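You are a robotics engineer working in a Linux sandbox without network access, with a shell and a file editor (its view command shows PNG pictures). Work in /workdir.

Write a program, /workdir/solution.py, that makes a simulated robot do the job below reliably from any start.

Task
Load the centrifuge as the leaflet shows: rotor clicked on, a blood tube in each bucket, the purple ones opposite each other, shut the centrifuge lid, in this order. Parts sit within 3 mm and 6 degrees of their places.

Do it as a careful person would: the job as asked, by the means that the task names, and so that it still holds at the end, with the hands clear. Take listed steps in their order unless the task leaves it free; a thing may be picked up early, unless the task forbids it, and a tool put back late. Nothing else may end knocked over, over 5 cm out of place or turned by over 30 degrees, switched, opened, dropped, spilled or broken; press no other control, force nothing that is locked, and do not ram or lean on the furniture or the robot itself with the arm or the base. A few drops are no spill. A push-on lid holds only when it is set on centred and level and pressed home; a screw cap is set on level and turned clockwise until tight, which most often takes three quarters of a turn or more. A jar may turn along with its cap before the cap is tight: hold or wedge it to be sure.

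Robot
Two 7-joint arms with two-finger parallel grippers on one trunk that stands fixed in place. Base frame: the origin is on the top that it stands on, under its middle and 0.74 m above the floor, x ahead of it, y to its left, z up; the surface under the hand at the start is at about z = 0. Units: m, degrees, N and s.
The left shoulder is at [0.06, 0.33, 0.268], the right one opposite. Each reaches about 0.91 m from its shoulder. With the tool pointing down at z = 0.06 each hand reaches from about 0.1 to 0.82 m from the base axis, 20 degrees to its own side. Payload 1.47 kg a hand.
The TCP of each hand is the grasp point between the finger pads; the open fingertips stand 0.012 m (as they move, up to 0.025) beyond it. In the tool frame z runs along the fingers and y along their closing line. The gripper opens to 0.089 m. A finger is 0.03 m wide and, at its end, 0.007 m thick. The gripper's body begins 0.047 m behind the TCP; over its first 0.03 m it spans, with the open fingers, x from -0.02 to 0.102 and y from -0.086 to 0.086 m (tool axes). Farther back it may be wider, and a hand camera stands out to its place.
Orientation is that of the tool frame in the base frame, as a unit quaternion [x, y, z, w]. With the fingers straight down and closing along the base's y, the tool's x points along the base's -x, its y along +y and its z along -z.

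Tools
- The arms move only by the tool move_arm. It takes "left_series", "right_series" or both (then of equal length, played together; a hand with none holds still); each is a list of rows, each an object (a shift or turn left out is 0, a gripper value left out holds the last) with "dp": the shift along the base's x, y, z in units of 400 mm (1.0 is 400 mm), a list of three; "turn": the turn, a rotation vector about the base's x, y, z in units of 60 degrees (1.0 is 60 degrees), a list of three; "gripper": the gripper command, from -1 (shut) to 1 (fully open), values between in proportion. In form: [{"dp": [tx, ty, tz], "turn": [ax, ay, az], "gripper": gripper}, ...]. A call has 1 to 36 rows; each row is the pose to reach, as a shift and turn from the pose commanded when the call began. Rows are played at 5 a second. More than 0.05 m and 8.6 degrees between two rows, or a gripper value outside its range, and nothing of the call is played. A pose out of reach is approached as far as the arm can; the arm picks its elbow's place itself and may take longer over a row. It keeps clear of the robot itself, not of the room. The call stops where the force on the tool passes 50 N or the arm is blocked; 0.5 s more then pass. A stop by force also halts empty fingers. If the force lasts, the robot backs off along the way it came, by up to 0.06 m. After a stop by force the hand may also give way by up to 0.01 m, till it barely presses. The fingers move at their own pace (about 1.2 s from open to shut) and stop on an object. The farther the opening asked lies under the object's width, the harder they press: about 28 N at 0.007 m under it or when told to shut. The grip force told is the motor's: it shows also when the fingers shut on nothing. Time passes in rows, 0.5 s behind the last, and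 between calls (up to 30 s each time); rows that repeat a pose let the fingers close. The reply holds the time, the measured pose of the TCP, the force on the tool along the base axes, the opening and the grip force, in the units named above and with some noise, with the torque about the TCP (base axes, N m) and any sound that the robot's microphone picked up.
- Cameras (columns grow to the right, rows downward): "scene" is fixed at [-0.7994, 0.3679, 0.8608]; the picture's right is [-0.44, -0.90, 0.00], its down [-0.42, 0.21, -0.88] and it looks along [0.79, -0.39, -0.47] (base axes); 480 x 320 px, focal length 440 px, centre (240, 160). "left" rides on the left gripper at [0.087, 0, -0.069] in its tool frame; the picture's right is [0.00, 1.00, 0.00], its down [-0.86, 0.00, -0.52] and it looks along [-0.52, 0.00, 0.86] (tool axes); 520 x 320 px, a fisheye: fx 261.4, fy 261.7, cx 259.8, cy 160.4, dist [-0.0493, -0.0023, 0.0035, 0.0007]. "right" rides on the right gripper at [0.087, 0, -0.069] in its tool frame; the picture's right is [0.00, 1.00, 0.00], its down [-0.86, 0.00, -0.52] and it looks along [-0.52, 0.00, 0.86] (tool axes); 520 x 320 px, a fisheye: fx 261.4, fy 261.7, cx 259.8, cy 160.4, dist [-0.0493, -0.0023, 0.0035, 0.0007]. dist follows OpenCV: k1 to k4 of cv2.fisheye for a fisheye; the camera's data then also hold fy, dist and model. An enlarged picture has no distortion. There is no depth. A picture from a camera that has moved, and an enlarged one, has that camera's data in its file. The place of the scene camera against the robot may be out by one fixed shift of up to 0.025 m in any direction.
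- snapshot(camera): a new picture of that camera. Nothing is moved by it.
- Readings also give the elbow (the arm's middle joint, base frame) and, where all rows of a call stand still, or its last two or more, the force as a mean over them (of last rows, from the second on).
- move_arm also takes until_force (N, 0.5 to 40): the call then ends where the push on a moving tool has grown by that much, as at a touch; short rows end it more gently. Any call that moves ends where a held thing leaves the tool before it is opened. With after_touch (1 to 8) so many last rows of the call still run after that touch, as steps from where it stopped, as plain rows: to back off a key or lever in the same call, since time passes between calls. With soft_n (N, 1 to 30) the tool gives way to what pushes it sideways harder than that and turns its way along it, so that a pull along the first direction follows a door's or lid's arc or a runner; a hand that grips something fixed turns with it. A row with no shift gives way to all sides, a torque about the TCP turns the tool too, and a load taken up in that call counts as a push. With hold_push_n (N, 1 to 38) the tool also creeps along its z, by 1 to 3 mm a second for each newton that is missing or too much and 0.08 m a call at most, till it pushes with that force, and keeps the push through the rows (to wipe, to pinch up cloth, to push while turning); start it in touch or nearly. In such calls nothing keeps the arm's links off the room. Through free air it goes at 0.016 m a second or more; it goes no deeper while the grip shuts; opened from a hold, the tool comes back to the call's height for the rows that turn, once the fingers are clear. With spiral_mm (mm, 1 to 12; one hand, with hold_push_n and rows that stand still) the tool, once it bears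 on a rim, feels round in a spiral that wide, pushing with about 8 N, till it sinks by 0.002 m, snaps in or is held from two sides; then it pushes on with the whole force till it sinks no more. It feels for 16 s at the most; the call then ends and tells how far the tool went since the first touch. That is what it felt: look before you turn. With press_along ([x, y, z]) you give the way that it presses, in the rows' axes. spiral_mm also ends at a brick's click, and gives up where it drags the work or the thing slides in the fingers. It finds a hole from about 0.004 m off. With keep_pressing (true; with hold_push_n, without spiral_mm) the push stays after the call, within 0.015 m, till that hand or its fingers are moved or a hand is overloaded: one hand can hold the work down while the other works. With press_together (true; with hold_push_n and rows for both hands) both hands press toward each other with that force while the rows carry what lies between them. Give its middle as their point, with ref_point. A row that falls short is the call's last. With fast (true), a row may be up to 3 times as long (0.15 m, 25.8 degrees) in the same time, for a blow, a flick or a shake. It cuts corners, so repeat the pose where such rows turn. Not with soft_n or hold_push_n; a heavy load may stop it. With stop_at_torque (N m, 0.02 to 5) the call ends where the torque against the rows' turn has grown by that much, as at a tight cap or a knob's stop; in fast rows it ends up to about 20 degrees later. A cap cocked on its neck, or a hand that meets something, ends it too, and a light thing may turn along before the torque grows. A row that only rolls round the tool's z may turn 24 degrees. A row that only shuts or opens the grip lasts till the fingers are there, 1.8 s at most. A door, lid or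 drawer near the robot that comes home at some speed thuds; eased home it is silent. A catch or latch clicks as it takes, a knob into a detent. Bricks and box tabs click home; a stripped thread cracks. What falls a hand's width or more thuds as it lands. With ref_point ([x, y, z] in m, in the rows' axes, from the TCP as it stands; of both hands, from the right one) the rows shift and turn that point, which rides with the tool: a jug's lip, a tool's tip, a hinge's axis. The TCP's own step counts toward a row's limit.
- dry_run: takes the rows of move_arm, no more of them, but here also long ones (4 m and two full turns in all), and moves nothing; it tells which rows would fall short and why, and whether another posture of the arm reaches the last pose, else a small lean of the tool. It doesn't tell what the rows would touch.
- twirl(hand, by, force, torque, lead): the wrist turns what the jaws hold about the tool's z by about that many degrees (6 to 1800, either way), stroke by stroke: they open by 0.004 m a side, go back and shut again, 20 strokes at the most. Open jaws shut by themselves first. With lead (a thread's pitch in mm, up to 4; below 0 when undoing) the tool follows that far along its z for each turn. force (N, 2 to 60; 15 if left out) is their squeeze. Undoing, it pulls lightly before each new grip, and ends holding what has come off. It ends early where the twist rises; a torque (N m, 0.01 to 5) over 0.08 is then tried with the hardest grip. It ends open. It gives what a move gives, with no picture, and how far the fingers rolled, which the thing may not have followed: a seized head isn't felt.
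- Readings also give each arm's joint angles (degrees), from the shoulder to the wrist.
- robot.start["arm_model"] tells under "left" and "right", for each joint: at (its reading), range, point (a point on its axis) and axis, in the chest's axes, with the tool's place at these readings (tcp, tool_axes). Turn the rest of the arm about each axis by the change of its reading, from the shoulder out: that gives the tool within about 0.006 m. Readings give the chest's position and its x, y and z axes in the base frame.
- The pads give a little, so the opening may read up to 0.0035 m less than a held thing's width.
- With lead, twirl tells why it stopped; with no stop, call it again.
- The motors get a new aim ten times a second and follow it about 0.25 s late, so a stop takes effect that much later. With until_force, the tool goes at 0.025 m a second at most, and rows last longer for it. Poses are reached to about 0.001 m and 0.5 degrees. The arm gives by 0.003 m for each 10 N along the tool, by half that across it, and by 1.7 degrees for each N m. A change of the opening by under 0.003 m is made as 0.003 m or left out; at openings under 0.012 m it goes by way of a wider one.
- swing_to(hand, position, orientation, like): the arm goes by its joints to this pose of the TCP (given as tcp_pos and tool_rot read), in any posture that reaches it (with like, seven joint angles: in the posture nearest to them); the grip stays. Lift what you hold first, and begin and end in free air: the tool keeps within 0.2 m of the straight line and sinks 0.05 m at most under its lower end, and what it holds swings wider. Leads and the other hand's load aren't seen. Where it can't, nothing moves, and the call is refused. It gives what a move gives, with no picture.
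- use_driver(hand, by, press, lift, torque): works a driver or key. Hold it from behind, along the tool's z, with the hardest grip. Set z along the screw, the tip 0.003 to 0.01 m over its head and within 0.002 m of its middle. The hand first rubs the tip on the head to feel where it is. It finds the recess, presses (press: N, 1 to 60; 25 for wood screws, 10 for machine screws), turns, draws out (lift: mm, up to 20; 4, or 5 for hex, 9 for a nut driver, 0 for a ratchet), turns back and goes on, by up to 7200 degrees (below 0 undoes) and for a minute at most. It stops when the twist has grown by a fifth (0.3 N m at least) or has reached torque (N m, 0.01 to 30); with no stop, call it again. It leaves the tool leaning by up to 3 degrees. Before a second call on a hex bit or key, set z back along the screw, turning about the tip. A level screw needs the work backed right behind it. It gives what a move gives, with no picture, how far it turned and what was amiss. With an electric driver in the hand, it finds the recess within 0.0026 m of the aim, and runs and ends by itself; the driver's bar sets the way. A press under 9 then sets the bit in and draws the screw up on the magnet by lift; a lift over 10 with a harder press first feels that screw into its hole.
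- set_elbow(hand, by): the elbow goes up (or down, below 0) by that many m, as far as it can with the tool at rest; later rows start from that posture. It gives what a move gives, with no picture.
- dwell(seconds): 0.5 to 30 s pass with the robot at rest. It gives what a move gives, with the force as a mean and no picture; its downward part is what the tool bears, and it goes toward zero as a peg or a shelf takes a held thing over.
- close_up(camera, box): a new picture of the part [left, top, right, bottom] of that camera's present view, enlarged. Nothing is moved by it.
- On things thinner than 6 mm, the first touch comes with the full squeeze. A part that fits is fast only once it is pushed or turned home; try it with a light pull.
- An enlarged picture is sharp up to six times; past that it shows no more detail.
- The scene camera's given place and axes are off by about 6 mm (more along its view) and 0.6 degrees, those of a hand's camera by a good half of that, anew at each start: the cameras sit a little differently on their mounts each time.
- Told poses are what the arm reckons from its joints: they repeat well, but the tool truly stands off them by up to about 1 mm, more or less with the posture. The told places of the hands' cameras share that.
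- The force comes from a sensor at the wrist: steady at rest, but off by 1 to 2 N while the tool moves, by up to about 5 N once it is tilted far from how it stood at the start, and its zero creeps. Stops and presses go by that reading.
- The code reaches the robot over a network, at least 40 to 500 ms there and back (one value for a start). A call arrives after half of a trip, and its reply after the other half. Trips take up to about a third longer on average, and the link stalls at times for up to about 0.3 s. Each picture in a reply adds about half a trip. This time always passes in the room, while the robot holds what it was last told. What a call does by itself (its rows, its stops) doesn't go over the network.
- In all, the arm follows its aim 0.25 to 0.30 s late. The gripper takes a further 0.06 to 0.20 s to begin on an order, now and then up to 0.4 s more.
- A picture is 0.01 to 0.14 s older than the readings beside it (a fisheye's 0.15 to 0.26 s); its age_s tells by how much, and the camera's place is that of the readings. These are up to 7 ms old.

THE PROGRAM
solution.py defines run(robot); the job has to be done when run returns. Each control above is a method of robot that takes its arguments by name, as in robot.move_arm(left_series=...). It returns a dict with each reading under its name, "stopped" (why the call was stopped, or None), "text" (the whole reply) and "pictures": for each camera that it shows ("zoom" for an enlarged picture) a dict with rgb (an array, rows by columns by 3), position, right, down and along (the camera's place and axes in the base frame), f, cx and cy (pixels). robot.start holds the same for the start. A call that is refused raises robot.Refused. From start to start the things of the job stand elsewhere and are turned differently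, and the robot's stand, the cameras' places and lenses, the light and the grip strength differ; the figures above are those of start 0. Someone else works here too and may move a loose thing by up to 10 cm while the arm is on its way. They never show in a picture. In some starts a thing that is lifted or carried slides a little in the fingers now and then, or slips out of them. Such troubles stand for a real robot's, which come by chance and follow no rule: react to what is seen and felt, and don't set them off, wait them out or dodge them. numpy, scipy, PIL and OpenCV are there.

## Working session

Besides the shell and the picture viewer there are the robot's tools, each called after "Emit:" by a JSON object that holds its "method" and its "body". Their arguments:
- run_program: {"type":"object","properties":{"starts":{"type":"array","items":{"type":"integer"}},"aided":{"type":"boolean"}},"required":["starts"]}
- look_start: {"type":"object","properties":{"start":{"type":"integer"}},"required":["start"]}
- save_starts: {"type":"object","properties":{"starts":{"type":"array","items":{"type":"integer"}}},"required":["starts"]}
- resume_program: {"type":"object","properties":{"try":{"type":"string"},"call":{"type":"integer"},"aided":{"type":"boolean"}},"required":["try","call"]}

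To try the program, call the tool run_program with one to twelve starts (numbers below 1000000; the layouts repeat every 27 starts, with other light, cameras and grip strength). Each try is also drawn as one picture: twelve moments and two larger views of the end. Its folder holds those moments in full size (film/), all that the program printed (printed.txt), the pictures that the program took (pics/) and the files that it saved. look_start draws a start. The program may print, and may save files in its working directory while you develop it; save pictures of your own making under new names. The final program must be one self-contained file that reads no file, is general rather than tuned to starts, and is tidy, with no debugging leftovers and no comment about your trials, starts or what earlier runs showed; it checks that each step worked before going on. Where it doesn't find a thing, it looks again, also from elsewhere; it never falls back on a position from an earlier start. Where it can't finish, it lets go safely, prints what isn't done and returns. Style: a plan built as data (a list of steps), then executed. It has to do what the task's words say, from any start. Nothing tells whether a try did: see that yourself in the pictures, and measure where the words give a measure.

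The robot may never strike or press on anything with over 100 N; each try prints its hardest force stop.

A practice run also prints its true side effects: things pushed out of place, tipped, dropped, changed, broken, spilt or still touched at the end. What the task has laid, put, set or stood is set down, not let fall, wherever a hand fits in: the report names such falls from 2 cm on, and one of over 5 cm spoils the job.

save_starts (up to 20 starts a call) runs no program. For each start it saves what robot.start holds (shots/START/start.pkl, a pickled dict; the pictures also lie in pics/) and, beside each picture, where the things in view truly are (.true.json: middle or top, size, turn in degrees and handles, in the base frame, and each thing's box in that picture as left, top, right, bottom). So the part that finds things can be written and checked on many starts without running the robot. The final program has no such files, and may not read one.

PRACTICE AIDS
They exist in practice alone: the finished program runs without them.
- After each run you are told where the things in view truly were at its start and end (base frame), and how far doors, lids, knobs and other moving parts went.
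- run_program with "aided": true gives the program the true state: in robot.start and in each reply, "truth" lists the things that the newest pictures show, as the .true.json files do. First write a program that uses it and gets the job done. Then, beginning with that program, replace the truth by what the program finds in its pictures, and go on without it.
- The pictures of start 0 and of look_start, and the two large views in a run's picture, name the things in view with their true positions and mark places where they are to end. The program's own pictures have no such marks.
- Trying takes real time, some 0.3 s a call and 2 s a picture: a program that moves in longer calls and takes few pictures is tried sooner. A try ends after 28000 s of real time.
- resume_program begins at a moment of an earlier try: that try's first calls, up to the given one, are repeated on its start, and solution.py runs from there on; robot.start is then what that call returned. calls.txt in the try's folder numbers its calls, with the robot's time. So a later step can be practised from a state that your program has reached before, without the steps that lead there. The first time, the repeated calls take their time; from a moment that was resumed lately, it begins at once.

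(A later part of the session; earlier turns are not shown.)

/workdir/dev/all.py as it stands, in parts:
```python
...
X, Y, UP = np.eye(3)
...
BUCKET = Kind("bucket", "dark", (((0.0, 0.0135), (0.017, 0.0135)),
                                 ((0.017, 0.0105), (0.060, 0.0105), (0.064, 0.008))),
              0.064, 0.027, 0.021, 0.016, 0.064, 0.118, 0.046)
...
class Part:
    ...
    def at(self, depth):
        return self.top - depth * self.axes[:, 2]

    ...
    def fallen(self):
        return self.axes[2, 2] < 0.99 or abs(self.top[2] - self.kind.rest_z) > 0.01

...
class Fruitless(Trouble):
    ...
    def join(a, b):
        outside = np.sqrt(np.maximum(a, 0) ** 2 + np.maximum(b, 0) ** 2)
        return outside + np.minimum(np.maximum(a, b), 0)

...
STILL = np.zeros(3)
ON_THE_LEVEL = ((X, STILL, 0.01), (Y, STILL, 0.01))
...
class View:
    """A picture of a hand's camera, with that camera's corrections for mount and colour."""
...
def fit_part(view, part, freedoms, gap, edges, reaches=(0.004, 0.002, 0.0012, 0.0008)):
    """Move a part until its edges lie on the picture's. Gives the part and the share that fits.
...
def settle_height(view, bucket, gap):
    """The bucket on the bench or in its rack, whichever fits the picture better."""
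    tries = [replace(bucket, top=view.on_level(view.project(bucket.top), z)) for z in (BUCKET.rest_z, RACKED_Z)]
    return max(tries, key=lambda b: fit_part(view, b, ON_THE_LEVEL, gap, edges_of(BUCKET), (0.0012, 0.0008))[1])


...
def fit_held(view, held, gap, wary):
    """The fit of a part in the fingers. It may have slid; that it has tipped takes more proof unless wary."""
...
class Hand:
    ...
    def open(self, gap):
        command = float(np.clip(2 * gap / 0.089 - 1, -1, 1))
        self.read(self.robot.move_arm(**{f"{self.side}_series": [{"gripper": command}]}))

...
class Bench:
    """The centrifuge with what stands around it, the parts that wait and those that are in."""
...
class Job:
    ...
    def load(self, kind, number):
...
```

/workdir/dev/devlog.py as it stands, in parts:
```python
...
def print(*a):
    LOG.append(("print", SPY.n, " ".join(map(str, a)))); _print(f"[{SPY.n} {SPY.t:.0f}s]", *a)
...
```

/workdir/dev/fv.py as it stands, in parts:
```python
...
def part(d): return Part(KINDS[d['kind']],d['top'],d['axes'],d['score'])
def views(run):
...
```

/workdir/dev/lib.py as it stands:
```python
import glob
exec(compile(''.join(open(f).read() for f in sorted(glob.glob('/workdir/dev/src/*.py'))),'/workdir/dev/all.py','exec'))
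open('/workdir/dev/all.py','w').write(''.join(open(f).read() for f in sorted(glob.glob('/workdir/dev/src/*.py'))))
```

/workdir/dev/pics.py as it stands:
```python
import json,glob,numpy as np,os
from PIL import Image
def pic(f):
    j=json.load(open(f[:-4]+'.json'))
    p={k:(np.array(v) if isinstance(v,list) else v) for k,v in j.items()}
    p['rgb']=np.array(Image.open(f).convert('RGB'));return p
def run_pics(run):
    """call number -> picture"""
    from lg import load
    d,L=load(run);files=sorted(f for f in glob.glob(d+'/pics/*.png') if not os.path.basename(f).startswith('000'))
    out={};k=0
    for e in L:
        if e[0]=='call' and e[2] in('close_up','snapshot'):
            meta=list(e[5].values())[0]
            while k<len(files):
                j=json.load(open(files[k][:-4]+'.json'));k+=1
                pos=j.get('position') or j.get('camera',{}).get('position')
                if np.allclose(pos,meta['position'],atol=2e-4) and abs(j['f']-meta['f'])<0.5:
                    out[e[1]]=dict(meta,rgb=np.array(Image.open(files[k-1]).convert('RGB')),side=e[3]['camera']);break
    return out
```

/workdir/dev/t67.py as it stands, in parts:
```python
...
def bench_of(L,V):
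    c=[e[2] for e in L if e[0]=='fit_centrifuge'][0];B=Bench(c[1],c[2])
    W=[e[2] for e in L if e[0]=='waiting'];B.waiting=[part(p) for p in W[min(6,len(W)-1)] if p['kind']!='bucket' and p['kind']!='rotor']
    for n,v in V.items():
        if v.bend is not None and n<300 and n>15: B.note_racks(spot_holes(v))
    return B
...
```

View /workdir/v/m1.png

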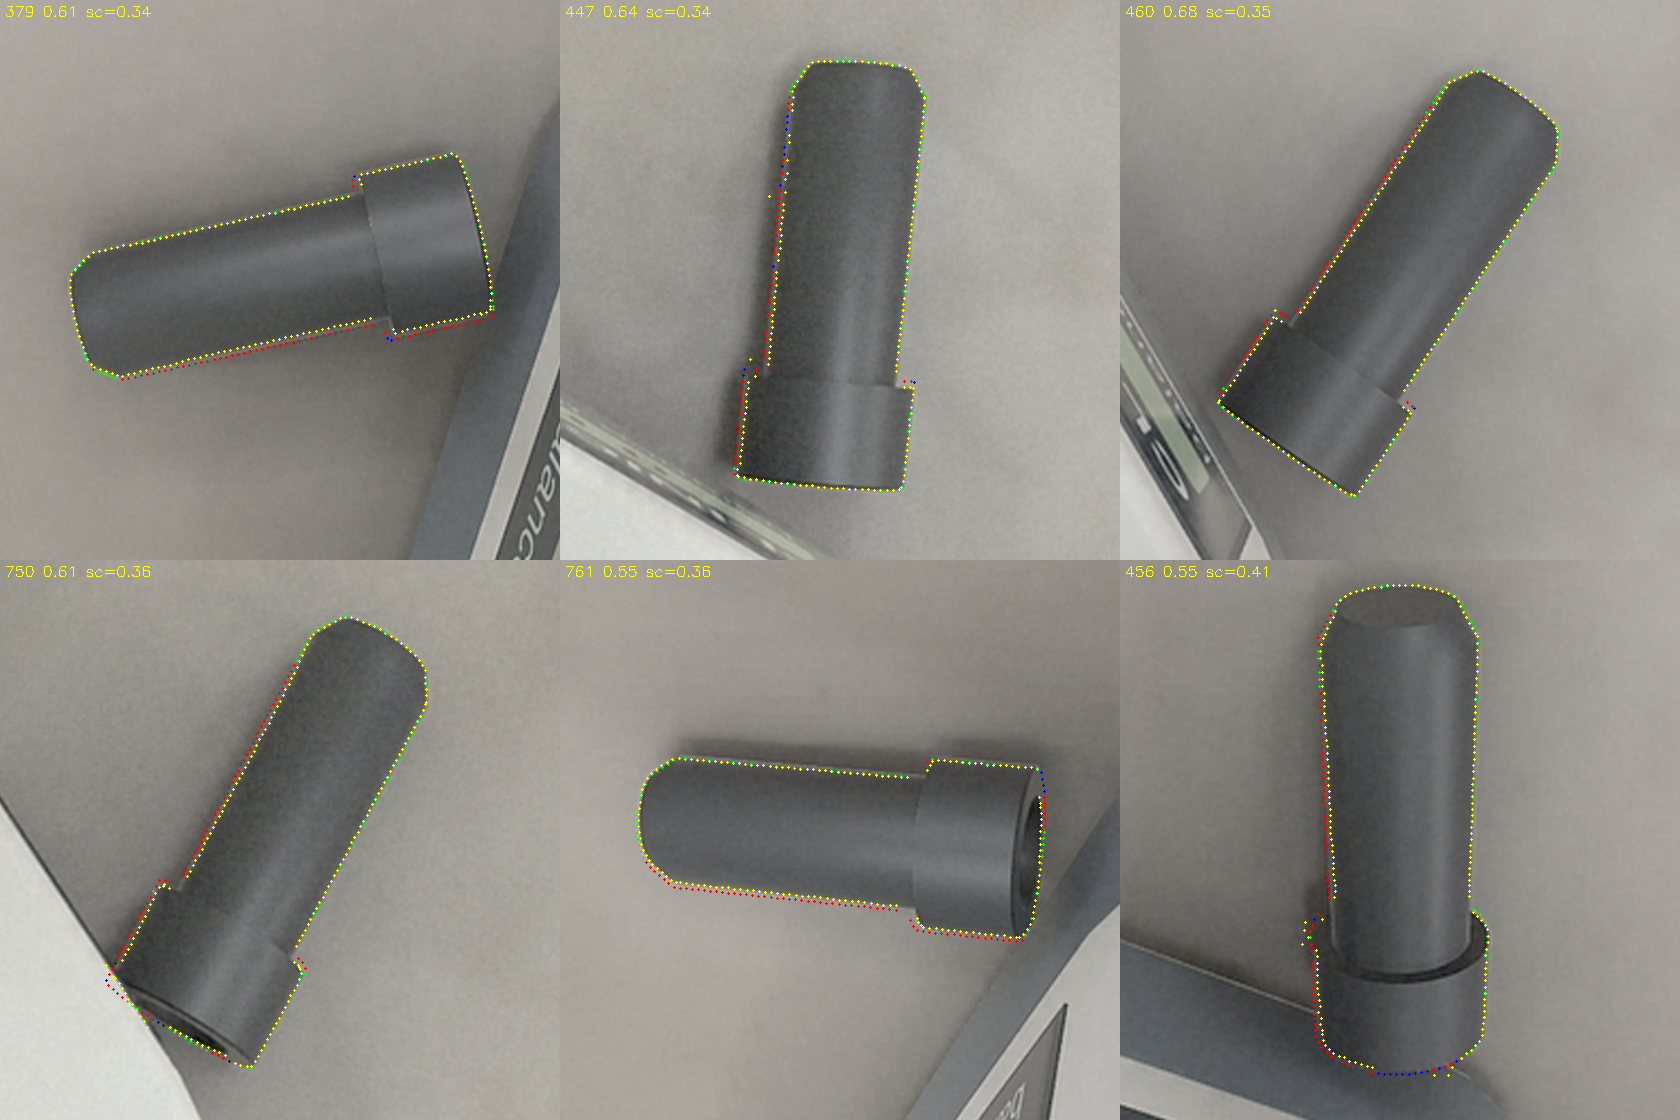

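```bash
cd /workdir/dev; cat t64.py | head -40; cat t67.py | head -40; ls ../runs | awk -F_ '{print $1}' | uniq -c | tail -22 | tr '\n' ' '; python3 - <<'E'
import json,glob
for f in sorted(glob.glob('/workdir/shots/*/pics/*scene.true.json'))[:27:5]:
    j=json.load(open(f));j=j if isinstance(j,list) else j.get('things',j)
    print([ (t['name'],t.get('size')) for t in j if t['name']=='bucket'][:1])
E
```

```text
"""best wide picture of a place in a run, cropped: t64.py RUN:START x y fromcall ..."""
from fv import *
ims=[]
for a in sys.argv[1:]:
    run,x,y,n0=a.split(',');p=np.array([float(x),float(y),0.02]);L,V=views(run)
    c=[(np.linalg.norm(v.place-p)+1.0*apart(v.place,p),n) for n,v in V.items() if n>int(n0) and v.bend is not None and v.shows(v.project(p[None]))[0] and v.project(p)[1]<215 and 60<v.project(p)[1]]
    n=min(c)[1];v=V[n];u=v.project(p);r=min(0.11/v.pixel_size(p),150)
    M=np.array([[200/r,0,200-u[0]*200/r],[0,200/r,200-u[1]*200/r]])
    im=cv2.warpAffine(v.picture['rgb'],M,(400,400),flags=cv2.INTER_CUBIC);cv2.putText(im,f'{run} {n}',(4,16),0,0.5,(255,255,0));ims.append(im)
sheet(ims,4)
"""fit_fallen on logged zooms near a place"""
from fv import *
import time
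def bench_of(L,V):
    c=[e[2] for e in L if e[0]=='fit_centrifuge'][0];B=Bench(c[1],c[2])
    W=[e[2] for e in L if e[0]=='waiting'];B.waiting=[part(p) for p in W[min(6,len(W)-1)] if p['kind']!='bucket' and p['kind']!='rotor']
    for n,v in V.items():
        if v.bend is not None and n<300 and n>15: B.note_racks(spot_holes(v))
    return B
if __name__=='__main__':
  ims=[]
  for a in sys.argv[1:]:
    run,x,y,z,n0=a.split(',');p=np.array([float(x),float(y),float(z)]);L,V=views(run);B=bench_of(L,V);k=0
    for e in L:
        if e[0]=='fit_part' and e[2]['free']=='fallen' and e[1]>int(n0) and e[1] in V and V[e[1]].bend is None:
            v=V[e[1]];u=v.project(p)
            if (np.abs(u-v.size/2)<v.size*0.3).all() and k<5:
                t0=time.time();g=part(e[2]['guess']);s,sh=fit_fallen(v,g,0.04,e[2]['gap'],B.supports);k+=1
                ims.append(draw(v,[(s,(0,255,0))] if s else [],f"{e[1]} {sh:.2f} "+(f"{(s.top*1000).round().astype(int)} t{np.degrees(np.arccos(s.axes[2,2])):.0f} h{heading(s.axes[:,2]):.0f}" if s else ''),320))
    print(run,list(B.racks),k,f'{time.time()-t0:.1f}s')
  sheet(ims,5)
      1 016       1 017      12 018       3 019      12 020       1 021       1 022       3 023      12 024       8 025       6 026      12 027      12 029       1 030      10 031      12 032      12 034      10 035       8 036       1 037      12 038      11 039 [('bucket', [0.027, 0.026, 0.064])]
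[('bucket', [0.027, 0.026, 0.064])]
[('bucket', [0.027, 0.026, 0.064])]
[('bucket', [0.027, 0.026, 0.064])]
[('bucket', [0.027, 0.026, 0.064])]
[('bucket', [0.027, 0.026, 0.064])]
```

```bash
cd /workdir/dev; cat > t85.py <<'E'
"""collect the logged fallen fits of buckets"""
from fv import *
import glob,os,pickle
from t67 import bench_of
out=[]
for d in sorted(glob.glob('/workdir/runs/03[2-8]_*')):
    r=os.path.basename(d);run=r[:3]+':'+r.split('start')[1]
    try: d_,L=load(run)
    except Exception as e: continue
    E=[e for e in L if e[0]=='fit_part' and e[2].get('free')=='fallen' and e[2]['guess']['kind']=='bucket']
    if not E: continue
    L,V=views(run)
    try: B=bench_of(L,V)
    except Exception as e: continue
    good=[e for e in E if e[2]['share']>0.45][:8];bad=[e for e in E if e[2]['share']<=0.45][:5]
    for e in good+bad:
        if e[1] in V: v=V[e[1]];v.channels={};out.append((run,e[1],v.picture,v.place,v.axes,v.white,e[2],B.spindle,B.degrees,B.racks))
    print(run,len(E),len(good),end='; ',flush=True)
pickle.dump(out,open('/tmp/fallen.pkl','wb'));print(len(out))
E
time python3 t85.py
```

```text
032:81004 177 8; 032:81026 2 2; 034:162026 7 5; 034:189026 3 3; 035:216000 22 8; 035:216002 4 4; 035:216005 71 8; 035:216006 3 3; 035:216008 83 8; 035:216010 4 2; 035:216012 108 8; 035:216014 55 8; 035:216019 4 2; 035:216021 54 8; 036:243000 214 8; 036:243003 53 8; 036:243006 180 8; 036:243009 11 8; 036:243010 37 8; 036:243011 62 8; 036:243013 25 8; 036:243021 21 8; 038:270004 2 1; 038:270010 3 1; 038:270021 140 8; 038:270023 2 0; 038:270026 5 2; 239
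real	2m45.817s
user	2m35.907s
sys	0m3.399s
```

```bash
cd /workdir/dev; cat > t86.py <<'E'
from fv import *
import pickle
def load_cases():
    for run,n,p,pl,ax,wh,e,sp,dg,racks in pickle.load(open('/tmp/fallen.pkl','rb')):
        v=View(p,np.zeros(6),wh);v.place,v.axes=pl,ax;B=Bench(sp,dg);B.racks=racks;yield run,n,v,e,B
if __name__=='__main__':
  def kind(i,c): return replace(BUCKET,outline=(((0.0,0.0135-i),(c,0.0135-i)),((c,0.0105-i),(0.060,0.0105-i),(0.064,0.008-i))))
  K=[kind(0,0.017),kind(0.0002,0.016),kind(0.00035,0.016),kind(0.0005,0.016)]
  R=[]
  for run,n,v,e,B in load_cases():
    if not e.get('seen'): continue
    s=part(e['seen'])
    if s.upright or e['share']<0.3: continue
    sh=[fit_part(v,replace(s,kind=k),[*ON_THE_LEVEL,(STILL,UP,15)],e['gap'],[(outline_marks,'dark')])[1] for k in K]
    R.append(sh);print(run,n,f"{e['share']:.2f}",' '.join(f'{x:.2f}' for x in sh),end=' | ' if len(R)%3 else '\n')
  R=np.array(R);g=R.max(1)>0.6;print('\n',R[g].mean(0),R[~g].mean(0),g.sum(),(~g).sum())
E
time python3 t86.py
```

```text
032:81004 221 0.62 0.59 0.71 0.73 0.64 | 032:81004 223 0.54 0.41 0.35 0.48 0.37 | 032:81004 227 0.59 0.59 0.88 0.90 0.89
032:81004 240 0.48 0.48 0.37 0.44 0.42 | 032:81004 247 0.52 0.52 0.48 0.47 0.68 | 032:81004 296 0.67 0.67 0.68 0.69 0.55
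032:81004 297 0.46 0.46 0.43 0.43 0.46 | 032:81004 237 0.38 0.38 0.45 0.36 0.46 | 032:81004 248 0.32 0.38 0.38 0.40 0.43
032:81004 253 0.42 0.45 0.37 0.39 0.39 | 032:81026 761 0.58 0.58 0.53 0.46 0.46 | 032:81026 781 0.66 0.66 0.79 0.91 0.90
034:162026 214 0.51 0.49 0.50 0.49 0.47 | 034:162026 224 0.54 0.51 0.73 0.89 0.92 | 034:162026 228 0.52 0.51 0.38 0.47 0.43
034:162026 240 0.73 0.73 0.89 0.97 0.96 | 034:162026 245 0.85 0.85 0.93 0.96 0.87 | 034:162026 213 0.43 0.43 0.44 0.45 0.41
034:162026 229 0.45 0.45 0.44 0.46 0.49 | 034:189026 57 0.70 0.70 0.92 0.96 0.85 | 034:189026 183 0.68 0.68 0.92 0.99 0.97
035:216000 187 0.94 0.94 0.96 0.96 0.64 | 035:216000 194 0.98 0.98 1.00 1.00 0.63 | 035:216000 201 0.96 0.96 1.00 1.00 0.63
035:216000 205 0.96 0.96 1.00 1.00 0.63 | 035:216000 212 0.96 0.96 1.00 1.00 0.63 | 035:216000 226 0.97 0.97 1.00 0.99 0.63
035:216000 233 0.96 0.96 1.00 1.00 0.63 | 035:216000 246 0.97 0.97 1.00 1.00 0.63 | 035:216000 188 0.41 0.37 0.43 0.40 0.37
035:216000 215 0.43 0.43 0.41 0.40 0.41 | 035:216000 216 0.38 0.38 0.39 0.37 0.39 | 035:216000 219 0.42 0.43 0.32 0.31 0.33
035:216000 236 0.41 0.37 0.43 0.40 0.39 | 035:216002 199 0.54 0.55 0.50 0.47 0.48 | 035:216002 222 0.53 0.56 0.74 0.91 0.89
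035:216002 228 0.66 0.62 0.70 0.77 0.88 | 035:216002 234 0.53 0.53 0.73 0.81 0.80 | 035:216005 186 0.75 0.75 0.86 0.88 0.86
035:216005 196 0.65 0.65 0.87 0.95 0.92 | 035:216005 278 0.49 0.51 0.46 0.50 0.45 | 035:216005 283 0.61 0.61 0.54 0.50 0.53
035:216005 296 0.93 0.93 0.97 0.97 0.77 | 035:216005 305 0.47 0.45 0.40 0.34 0.36 | 035:216005 315 0.53 0.35 0.30 0.28 0.28
035:216005 316 0.69 0.68 0.53 0.53 0.60 | 035:216005 197 0.34 0.34 0.38 0.40 0.38 | 035:216005 233 0.44 0.43 0.37 0.34 0.32
035:216005 234 0.32 0.31 0.27 0.24 0.21 | 035:216005 253 0.32 0.30 0.29 0.27 0.33 | 035:216006 191 0.46 0.34 0.35 0.41 0.45
035:216006 194 0.74 0.61 0.84 0.91 0.87 | 035:216006 202 0.65 0.64 0.89 0.96 0.96 | 035:216008 187 0.59 0.59 0.65 0.81 0.81
035:216008 191 0.76 0.76 0.81 0.89 0.97 | 035:216008 198 0.77 0.77 0.81 0.92 0.95 | 035:216008 209 0.64 0.64 0.78 0.79 0.78
035:216008 217 0.64 0.64 0.76 0.75 0.70 | 035:216008 224 0.66 0.66 0.78 0.72 0.69 | 035:216008 246 0.69 0.69 0.78 0.85 0.94
035:216008 253 0.69 0.69 0.80 0.84 0.91 | 035:216008 206 0.39 0.39 0.40 0.37 0.35 | 035:216008 254 0.39 0.36 0.36 0.35 0.30
035:216008 328 0.44 0.30 0.33 0.60 0.34 | 035:216010 181 0.97 0.97 1.00 1.00 0.64 | 035:216010 187 0.93 0.93 0.97 0.98 0.87
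035:216010 178 0.34 0.27 0.24 0.22 0.27 | 035:216010 182 0.35 0.39 0.46 0.38 0.38 | 035:216012 175 0.50 0.49 0.49 0.49 0.46
035:216012 180 0.46 0.50 0.47 0.47 0.48 | 035:216012 186 0.47 0.47 0.44 0.45 0.43 | 035:216012 310 0.48 0.48 0.42 0.43 0.39
035:216012 335 0.54 0.54 0.61 0.60 0.63 | 035:216012 345 0.46 0.46 0.47 0.43 0.44 | 035:216012 185 0.38 0.37 0.33 0.35 0.35
035:216012 193 0.39 0.39 0.36 0.26 0.32 | 035:216012 202 0.44 0.44 0.41 0.43 0.42 | 035:216014 191 0.86 0.86 0.97 0.98 0.96
035:216014 207 0.65 0.65 0.94 1.00 0.99 | 035:216014 216 0.84 0.84 0.98 0.97 0.88 | 035:216014 237 0.64 0.64 0.91 0.97 0.93
035:216014 244 0.68 0.68 0.92 0.97 0.93 | 035:216014 261 0.60 0.60 0.97 0.96 0.96 | 035:216014 271 0.64 0.64 0.98 0.98 0.97
035:216014 281 0.79 0.79 0.98 0.97 0.81 | 035:216014 268 0.44 0.44 0.45 0.42 0.41 | 035:216014 272 0.35 0.35 0.33 0.33 0.34
035:216019 190 0.97 0.97 1.00 1.00 0.71 | 035:216019 199 0.91 0.91 1.00 0.99 0.87 | 035:216019 191 0.32 0.32 0.33 0.32 0.31
035:216021 243 0.68 0.68 0.66 0.65 0.60 | 035:216021 248 0.46 0.45 0.45 0.44 0.42 | 035:216021 273 0.47 0.47 0.43 0.39 0.40
035:216021 292 0.54 0.54 0.53 0.33 0.32 | 035:216021 297 0.65 0.66 0.63 0.59 0.55 | 035:216021 327 0.49 0.49 0.46 0.40 0.35
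035:216021 329 0.47 0.47 0.41 0.36 0.36 | 035:216021 226 0.35 0.35 0.33 0.35 0.35 | 035:216021 227 0.34 0.34 0.35 0.35 0.34
035:216021 244 0.39 0.39 0.40 0.40 0.38 | 035:216021 281 0.34 0.36 0.35 0.33 0.33 | 036:243000 102 0.40 0.41 0.41 0.43 0.42
036:243003 123 0.40 0.37 0.39 0.37 0.42 | 036:243003 171 0.37 0.36 0.33 0.38 0.36 | 036:243003 178 0.41 0.39 0.34 0.32 0.35
036:243003 190 0.32 0.27 0.26 0.28 0.26 | 036:243006 78 0.80 0.80 0.86 0.86 0.74 | 036:243006 93 0.84 0.84 0.90 0.94 0.90
036:243006 86 0.36 0.39 0.43 0.47 0.38 | 036:243006 98 0.42 0.41 0.42 0.34 0.33 | 036:243006 120 0.40 0.57 0.67 0.71 0.82
036:243006 122 0.41 0.40 0.48 0.50 0.64 | 036:243009 79 0.66 0.66 0.99 0.99 0.98 | 036:243009 83 0.68 0.68 0.98 1.00 0.99
036:243009 102 0.86 0.86 1.00 1.00 1.00 | 036:243009 195 0.81 0.81 1.00 0.98 0.93 | 036:243009 261 0.33 0.34 0.36 0.35 0.41
036:243010 82 0.94 0.94 1.00 1.00 0.95 | 036:243010 91 0.96 0.96 1.00 1.00 0.87 | 036:243010 170 0.31 0.27 0.27 0.29 0.26
036:243010 240 0.38 0.38 0.39 0.36 0.38 | 036:243011 79 0.78 0.78 0.90 0.90 0.89 | 036:243011 83 0.81 0.80 0.96 0.98 0.87
036:243011 91 0.81 0.81 0.95 0.97 0.88 | 036:243011 90 0.42 0.48 0.45 0.45 0.50 | 036:243011 137 0.39 0.40 0.37 0.32 0.33
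036:243011 149 0.35 0.35 0.34 0.35 0.34 | 036:243011 169 0.37 0.36 0.39 0.39 0.43 | 036:243013 77 0.69 0.69 0.75 0.82 0.76
036:243013 84 0.97 0.97 0.99 0.97 0.62 | 036:243013 105 0.95 0.95 1.00 1.00 0.93 | 036:243013 78 0.43 0.41 0.43 0.42 0.45
036:243013 149 0.43 0.41 0.35 0.30 0.30 | 036:243013 150 0.39 0.38 0.37 0.45 0.46 | 036:243013 265 0.41 0.40 0.43 0.43 0.43
036:243021 151 0.41 0.43 0.42 0.36 0.38 | 036:243021 152 0.41 0.42 0.39 0.38 0.35 | 038:270021 231 0.81 0.82 0.97 0.97 0.95
038:270021 246 0.46 0.47 0.31 0.30 0.33 | 038:270021 333 0.54 0.49 0.61 0.58 0.57 | 038:270021 446 0.51 0.44 0.33 0.33 0.32
038:270021 447 0.46 0.46 0.36 0.32 0.37 | 038:270021 460 0.48 0.37 0.41 0.43 0.50 | 038:270021 578 0.51 0.46 0.70 0.69 0.46
038:270021 679 0.55 0.55 0.58 0.57 0.58 | 038:270021 207 0.34 0.33 0.33 0.35 0.36 | 038:270021 216 0.35 0.55 0.57 0.57 0.64
038:270021 222 0.38 0.27 0.28 0.29 0.28 | 038:270021 247 0.37 0.39 0.38 0.39 0.40 | 038:270026 177 0.76 0.76 0.94 0.90 0.69
038:270026 188 0.72 0.66 0.84 0.96 0.97 | 038:270026 167 0.35 0.35 0.38 0.41 0.37 | 038:270026 178 0.45 0.45 0.49 0.50 0.53

 [0.73766842 0.85311684 0.87793876 0.80184392] [0.40662979 0.39179147 0.38652262 0.38489393] 73 80
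real	0m11.798s
user	0m11.728s
sys	0m0.162s
```

```bash
cd /workdir/dev; cat build.sh; grep -n "fit_part\|def " spy.py 2>/dev/null | head -40; ls
```

```text
#!/bin/bash
cd /workdir; cat dev/src/*.py > solution.py; [ "$1" = final ] || cat dev/devlog.py $2 >> solution.py; python3 -m py_compile solution.py && wc -l solution.py; rm -rf __pycache__
all.py
am.py
build.sh
cov.py
devlog.py
e1.py
e2.py
e3.py
e4.py
e5.py
e6.py
e7.py
e8.py
ed.py
final_039.py
fm.py
fv.py
k0.py
lg.py
lib.py
mock.py
mont.py
ov.py
p1.py
p2.py
p3.py
pics.py
plot.py
slips.py
sm.py
src
src_024
src_031
src_032
src_035
src_036
src_038
src_039
src_bak_013
src_before_ctx
sum.py
t1.py
t10.py
t11.py
t12.py
t13.py
t14.py
t15.py
t16.py
t17.py
t18.py
t19.py
t2.py
t20.py
t21.py
t22.py
t23.py
t24.py
t25.py
t26.py
t27.py
t28.py
t3.py
t30.py
t31.py
t32.py
t33.py
t34.py
t35.py
t36.py
t37.py
t38.py
t39.py
t4.py
t40.py
t41.py
t42.py
t43.py
t44.py
t45.py
t46.py
t47.py
t48.py
t49.py
t5.py
t50.py
t51.py
t52.py
t53.py
t54.py
t55.py
t56.py
t57.py
t58.py
t59.py
t6.py
t60.py
t61.py
t62.py
t63.py
t64.py
t65.py
t66.py
t67.py
t68.py
t69.py
t7.py
t70.py
t71.py
t72.py
t73.py
t74.py
t75.py
t76.py
t77.py
t78.py
t8.py
t80.py
t81.py
t82.py
t83.py
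t84.py
t85.py
t86.py
t9.py
unused.py
vis.py
xlib.py
```

```bash
cd /workdir/dev; cat devlog.py; cat ed.py; cat lg.py | head -30; grep -n "outline\|tinted_length" src/*.py
```

```text
# ================================================================ development only
import pickle, time, traceback
LOG = []
class Spy:
    def __init__(s, robot):
        s.r = robot; s.start = robot.start; s.Refused = robot.Refused; s.n = 0; s.t = 0; s.truth = robot.start.get("truth")
    def __getattr__(s, name):
        def call(**kw):
            s.n += 1
            try: r = getattr(s.r, name)(**kw)
            except s.r.Refused as e:
                LOG.append(("refused", s.n, name, kw, str(e))); raise
            s.t = r.get("t", s.t); s.truth = r.get("truth", s.truth)
            LOG.append(("call", s.n, name, kw, {k: v for k, v in r.items() if k != "pictures"}, {k: {a: b for a, b in p.items() if a != "rgb"} for k, p in r["pictures"].items()}))
            return r
        return call
def _wrap(name, describe, tag=None):
    old = globals()[name]
    def new(*a, **k):
        r = old(*a, **k); LOG.append((tag or name, SPY.n, describe(a, k, r))); return r
    globals()[name] = new
def _p(p): return dict(kind=p.kind.name, top=p.top.copy(), axes=p.axes.copy(), score=p.score)
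_wrap("fit_upright", lambda a, k, r: dict(guess=_p(a[1]), seen=_p(r[0]), share=r[1], free="up", gap=a[3], tool=(a[0].tool_place, a[0].tool_turn), white=a[0].white), "fit_part")
_wrap("fit_held", lambda a, k, r: dict(guess=_p(a[1]), seen=_p(r[0]), share=r[1], free="held", gap=a[2], tool=(a[0].tool_place, a[0].tool_turn), white=a[0].white), "fit_part")
_wrap("fit_fallen", lambda a, k, r: dict(guess=_p(a[1]), seen=_p(r[0] or a[1]), share=r[1], free="fallen", gap=a[3], tool=(a[0].tool_place, a[0].tool_turn), white=a[0].white), "fit_part")
_wrap("fit_centrifuge", lambda a, k, r: r)
def _method(name):
    old = getattr(Job, name)
    def new(self, *a, **k):
        LOG.append(("enter", SPY.n, name, [x.side if isinstance(x, Hand) else x.name if isinstance(x, Kind) else x if isinstance(x, int) else None for x in a]))
        r = old(self, *a, **k)
        if name == "survey": LOG.append(("waiting", SPY.n, [_p(p) for p in self.bench.waiting]))
        if name == "choose": LOG.append(("chosen", SPY.n, _p(r.goal), r.hand.side, r.cost, r.turns[0]))
        return r
    setattr(Job, name, new)
for _n in "hunt survey search choose examine grasp lower sink let_go examine_load click_on check_seat look_again shut_lid ease_lid press_lid make_way set_down".split():
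    if hasattr(Job, _n): _method(_n)
_run, _print = run, print
def print(*a):
    LOG.append(("print", SPY.n, " ".join(map(str, a)))); _print(f"[{SPY.n} {SPY.t:.0f}s]", *a)
def run(robot):
    global SPY
    SPY = Spy(robot); t = time.time()
    try: _run(SPY)
    except Exception: print(" ".join(l.strip() for l in traceback.format_exc().split("\n") if "~" not in l and "^" not in l)[-450:])
    finally:
        pickle.dump(LOG, open("log.pkl", "wb")); print(f"real {time.time()-t:.0f}s cpu {time.process_time():.0f}s")
def sub(f,a,b,n=1):
    f='/workdir/dev/src/'+[x for x in __import__('os').listdir('/workdir/dev/src') if x.startswith(str(f))][0]
    s=open(f).read();assert s.count(a)>=1,(f,a);assert n!=1 or s.count(a)==1,(f,a,s.count(a));open(f,'w').write(s.replace(a,b))
def between(f,a,b,new):
    f='/workdir/dev/src/'+[x for x in __import__('os').listdir('/workdir/dev/src') if x.startswith(str(f))][0]
    s=open(f).read();i=s.index(a);j=s.index(b,i) if b else len(s);open(f,'w').write(s[:i]+new+s[j:])
import sys,pickle,glob,numpy as np
from scipy.spatial.transform import Rotation as R
def load(run):
    r,_,s=str(run).partition(':');d=glob.glob(f'/workdir/runs/{int(r):03d}_start{s or "*"}')[0];return d,pickle.load(open(d+'/log.pkl','rb'))
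def f(v,k=1,n=0): return '['+' '.join(f'{x*k:.{n}f}' for x in v)+']'
def show(run,a=0,b=10**9,brief=False):
    d,L=load(run)
    for e in L:
        if not a<=e[1]<=b: continue
        if e[0]=='call':
            _,n,name,kw,r,p=e
            if name in('close_up','snapshot','dry_run','dwell'):
                if not brief: print(n,name,kw.get('camera'))
                continue
            h=kw.get('hand') or ([k[:-7] for k in kw if k.endswith('_series')]+['left'])[0]
            extra=[l for l in r['text'].split('\n') if not l.startswith(('t:','left_','right_','chest','left joints','right joints','stopped in row'))]
            if brief and not(r['stopped'] or extra): continue
            s=f"{n} {r['t']:.0f}s {h[0]} {name[:5]} {f(r[h+'_tcp_pos'],1000,1)} F{f(r[h+'_ft_force'],1,1)} g{r[h+'_finger_gap']*1000:.1f}"
            if name=='swing_to': s+=f" q{f(r[h+'_joint angles'])} dq{np.abs(np.array(r[h+'_joint angles'])-kw['like']).max():.0f}"
            else:
                rows=kw[h+'_series'];s+=f" {len(rows)}r "+(f(rows[-1]['dp'],400) if 'dp' in rows[-1] else '')+' '.join(f'{k}={v}' for k,v in kw.items() if not k.endswith('series'))
            if r['stopped']: s+=' STOP '+(r['stopped'][:18] if 'as was asked' in r['stopped'] else r['stopped'][:150])
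            print(s,' | '.join(extra)[:260])
        elif e[0]=='fit_part':
            x=e[2];print('   fit',x['guess']['kind'],x['free'],f(x['seen']['top'],1000,1),'d',f(x['seen']['top']-x['guess']['top'],1000,1),f"tilt {np.degrees(np.arccos(min(1,x['seen']['axes'][:,2]@x['guess']['axes'][:,2]))):.1f} share {x['share']:.2f}")
        elif e[0]=='fit_centrifuge': print('   cal',f(e[2][0][:3],1000,1),f(e[2][0][3:],57.3,2),f(e[2][1],1000,1),round(e[2][2],2),round(e[2][3],2))
        elif e[0]=='waiting': print('   waiting',' '.join(f"{p['kind'][:2]}{f(p['top'][:2],1000)}{p['score']:.1f}" for p in e[2]))
        elif e[0]=='chosen': print('   chosen',e[2]['kind'],f(e[2]['top'][:2],1000),e[3],round(e[4],1),'lean',round(np.degrees(np.arcsin(e[5][2,0]))))
        elif e[0]=='enter':
            if e[2] in('search','shut_lid','set_down'): print('  >',e[2])
src/1_base.py:44:    outline: tuple       # (depth, radius) pairs of each convex piece that has this tint
src/1_base.py:54:    def tinted_length(self):
src/1_base.py:55:        return self.outline[-1][-1][0]
src/3_see.py:109:def outline_marks(view, part):
src/3_see.py:110:    """Points on the outline of a part as this view sees it, and the outward normals there."""
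src/3_see.py:113:    for piece in part.kind.outline:
src/3_see.py:176:    return [(outline_marks, kind.tint)] + more.get(kind, [])
src/3_see.py:234:    points = np.linspace(part.top, part.at(part.kind.tinted_length), 7)
src/3_see.py:278:    kind, middle = part.kind, part.kind.tinted_length / 2
src/3_see.py:282:    edges = [(outline_marks, kind.tint)] + [(glass_marks, "light")] * (kind in TUBES)
src/3_see.py:299:    kind, middle = guess.kind, guess.kind.tinted_length / 2
src/3_see.py:366:    radius, depth = kind.width / 2, kind.tinted_length
src/3_see.py:381:    radius, half = kind.width / 2, kind.tinted_length / 2
src/3_see.py:428:    return [lying(kind, kind.tinted_length / 2, middles[i], headings[scores[:, i].argmax()], scores[:, i].max())
```

```bash
cd /workdir/dev; cat > t87.py <<'E'
from fv import *
import glob,os
OLD=BUCKET.outline;NEW=(((0.0,0.0132),(0.016,0.0132)),((0.016,0.0102),(0.060,0.0102),(0.064,0.0077)))
def use(o): object.__setattr__(BUCKET,'outline',o)
for d in sorted(glob.glob('/workdir/runs/038_*'))[int(sys.argv[1])::2]:
    r=os.path.basename(d);run=r[:3]+':'+r.split('start')[1];L,V=views(run);H=[];Z=[]
    for e in L:
        if e[0]=='fit_part' and e[2]['guess']['kind']=='bucket' and e[1] in V and e[1]<330:
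            x=e[2];v=V[e[1]];res=[]
            if x['free']=='held':
                for o in (OLD,NEW): use(o);res.append(fit_held(v,part(x['guess']),x['gap'],False))
                (a,sa),(b,sb)=res;H.append(f"{sa:.2f}>{sb:.2f}/{np.linalg.norm(a.at(0.064)-b.at(0.064))*1000:.1f}")
            if x['free']=='up' and x['share']>0.5 and x['seen']['top'][2]<0.08:
                for o in (OLD,NEW): use(o);res.append(settle_height(v,part(x['seen']),x['gap']).top[2])
                Z.append(f"{res[0]*1000:.0f}>{res[1]*1000:.0f}")
            v.channels={}
    print(run,' '.join(H),'|',' '.join(Z),flush=True)
E
python3 t87.py 0 > /tmp/a.txt & python3 t87.py 1; wait; cat /tmp/a.txt
```

```text
038:270004 0.76>0.92/1.5 0.81>0.97/0.1 0.76>0.80/0.1 0.80>0.80/0.1 0.79>0.78/0.1 0.65>0.85/2.9 | 64>64 64>64 64>64 64>64 64>64 64>64 64>64 64>64
038:270009 0.85>0.87/0.0 0.79>0.77/0.2 0.82>0.80/0.0 0.83>0.78/2.4 0.81>0.87/0.1 0.79>0.77/0.1 | 64>64 64>64 64>64 64>64 64>64 64>64
038:270015 0.87>0.88/0.1 0.75>0.84/0.3 0.77>0.82/0.1 0.69>0.73/0.1 0.77>0.80/0.0 0.87>0.86/0.1 | 64>64 64>64 64>64 64>64 64>64 64>64 64>64
038:270017 0.78>0.87/0.1 0.88>0.80/0.1 0.77>0.75/0.1 0.78>0.76/0.2 0.82>0.78/0.2 0.88>0.85/0.1 | 64>64 64>64 64>64 70>70 64>64 64>64
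038:270021 0.88>0.81/0.0 0.88>0.88/0.1 0.70>0.70/0.2 0.72>0.82/0.3 0.91>0.96/0.1 | 64>64 64>64 64>64 64>64 64>64 64>64 64>64 64>64
038:270026 0.78>0.87/0.1 0.80>0.96/0.2 0.78>0.85/0.1 0.72>0.82/0.0 0.77>0.84/0.2 1.00>0.99/0.4 0.78>0.78/0.2 | 64>64 64>64 64>64 64>64 64>64 64>64
038:270001 0.79>0.92/0.2 0.94>0.97/2.5 0.75>0.90/0.1 0.73>0.81/0.0 0.80>0.90/0.2 0.78>0.87/1.7 | 64>64 64>64 64>64 64>64 64>64 64>64
038:270006 0.79>0.99/2.1 0.80>0.96/0.2 0.77>0.87/0.1 0.81>0.89/0.1 0.76>0.80/0.1 0.79>0.80/0.1 | 64>64 64>64 64>64 64>64 64>64 64>64 64>64 64>64
038:270010 0.85>0.94/0.1 0.79>0.88/0.1 0.90>0.82/0.1 0.76>0.86/0.1 0.87>0.92/0.2 0.79>0.78/0.1 | 64>64 64>64 64>64 64>64 64>64 64>64 64>64 64>64
038:270016 0.87>0.93/0.1 0.87>0.90/0.1 0.68>0.84/0.1 0.94>0.96/0.0 0.77>0.83/0.0 0.87>0.94/0.4 | 64>64 64>64 64>64 64>64 64>64 64>64 64>64 64>64
038:270018 0.79>0.87/0.0 0.78>0.86/0.1 0.79>0.83/0.1 0.70>0.85/0.0 0.83>0.87/0.4 0.86>0.91/0.1 0.82>0.89/0.1 | 64>64 64>64 64>64 64>64 64>64 64>64
038:270023 0.82>0.84/0.1 0.86>0.94/0.0 0.84>0.89/0.1 0.70>0.74/0.1 0.93>0.89/1.5 0.75>0.83/0.1 | 64>64 64>64 64>64 64>64 64>64 64>64 64>64
```

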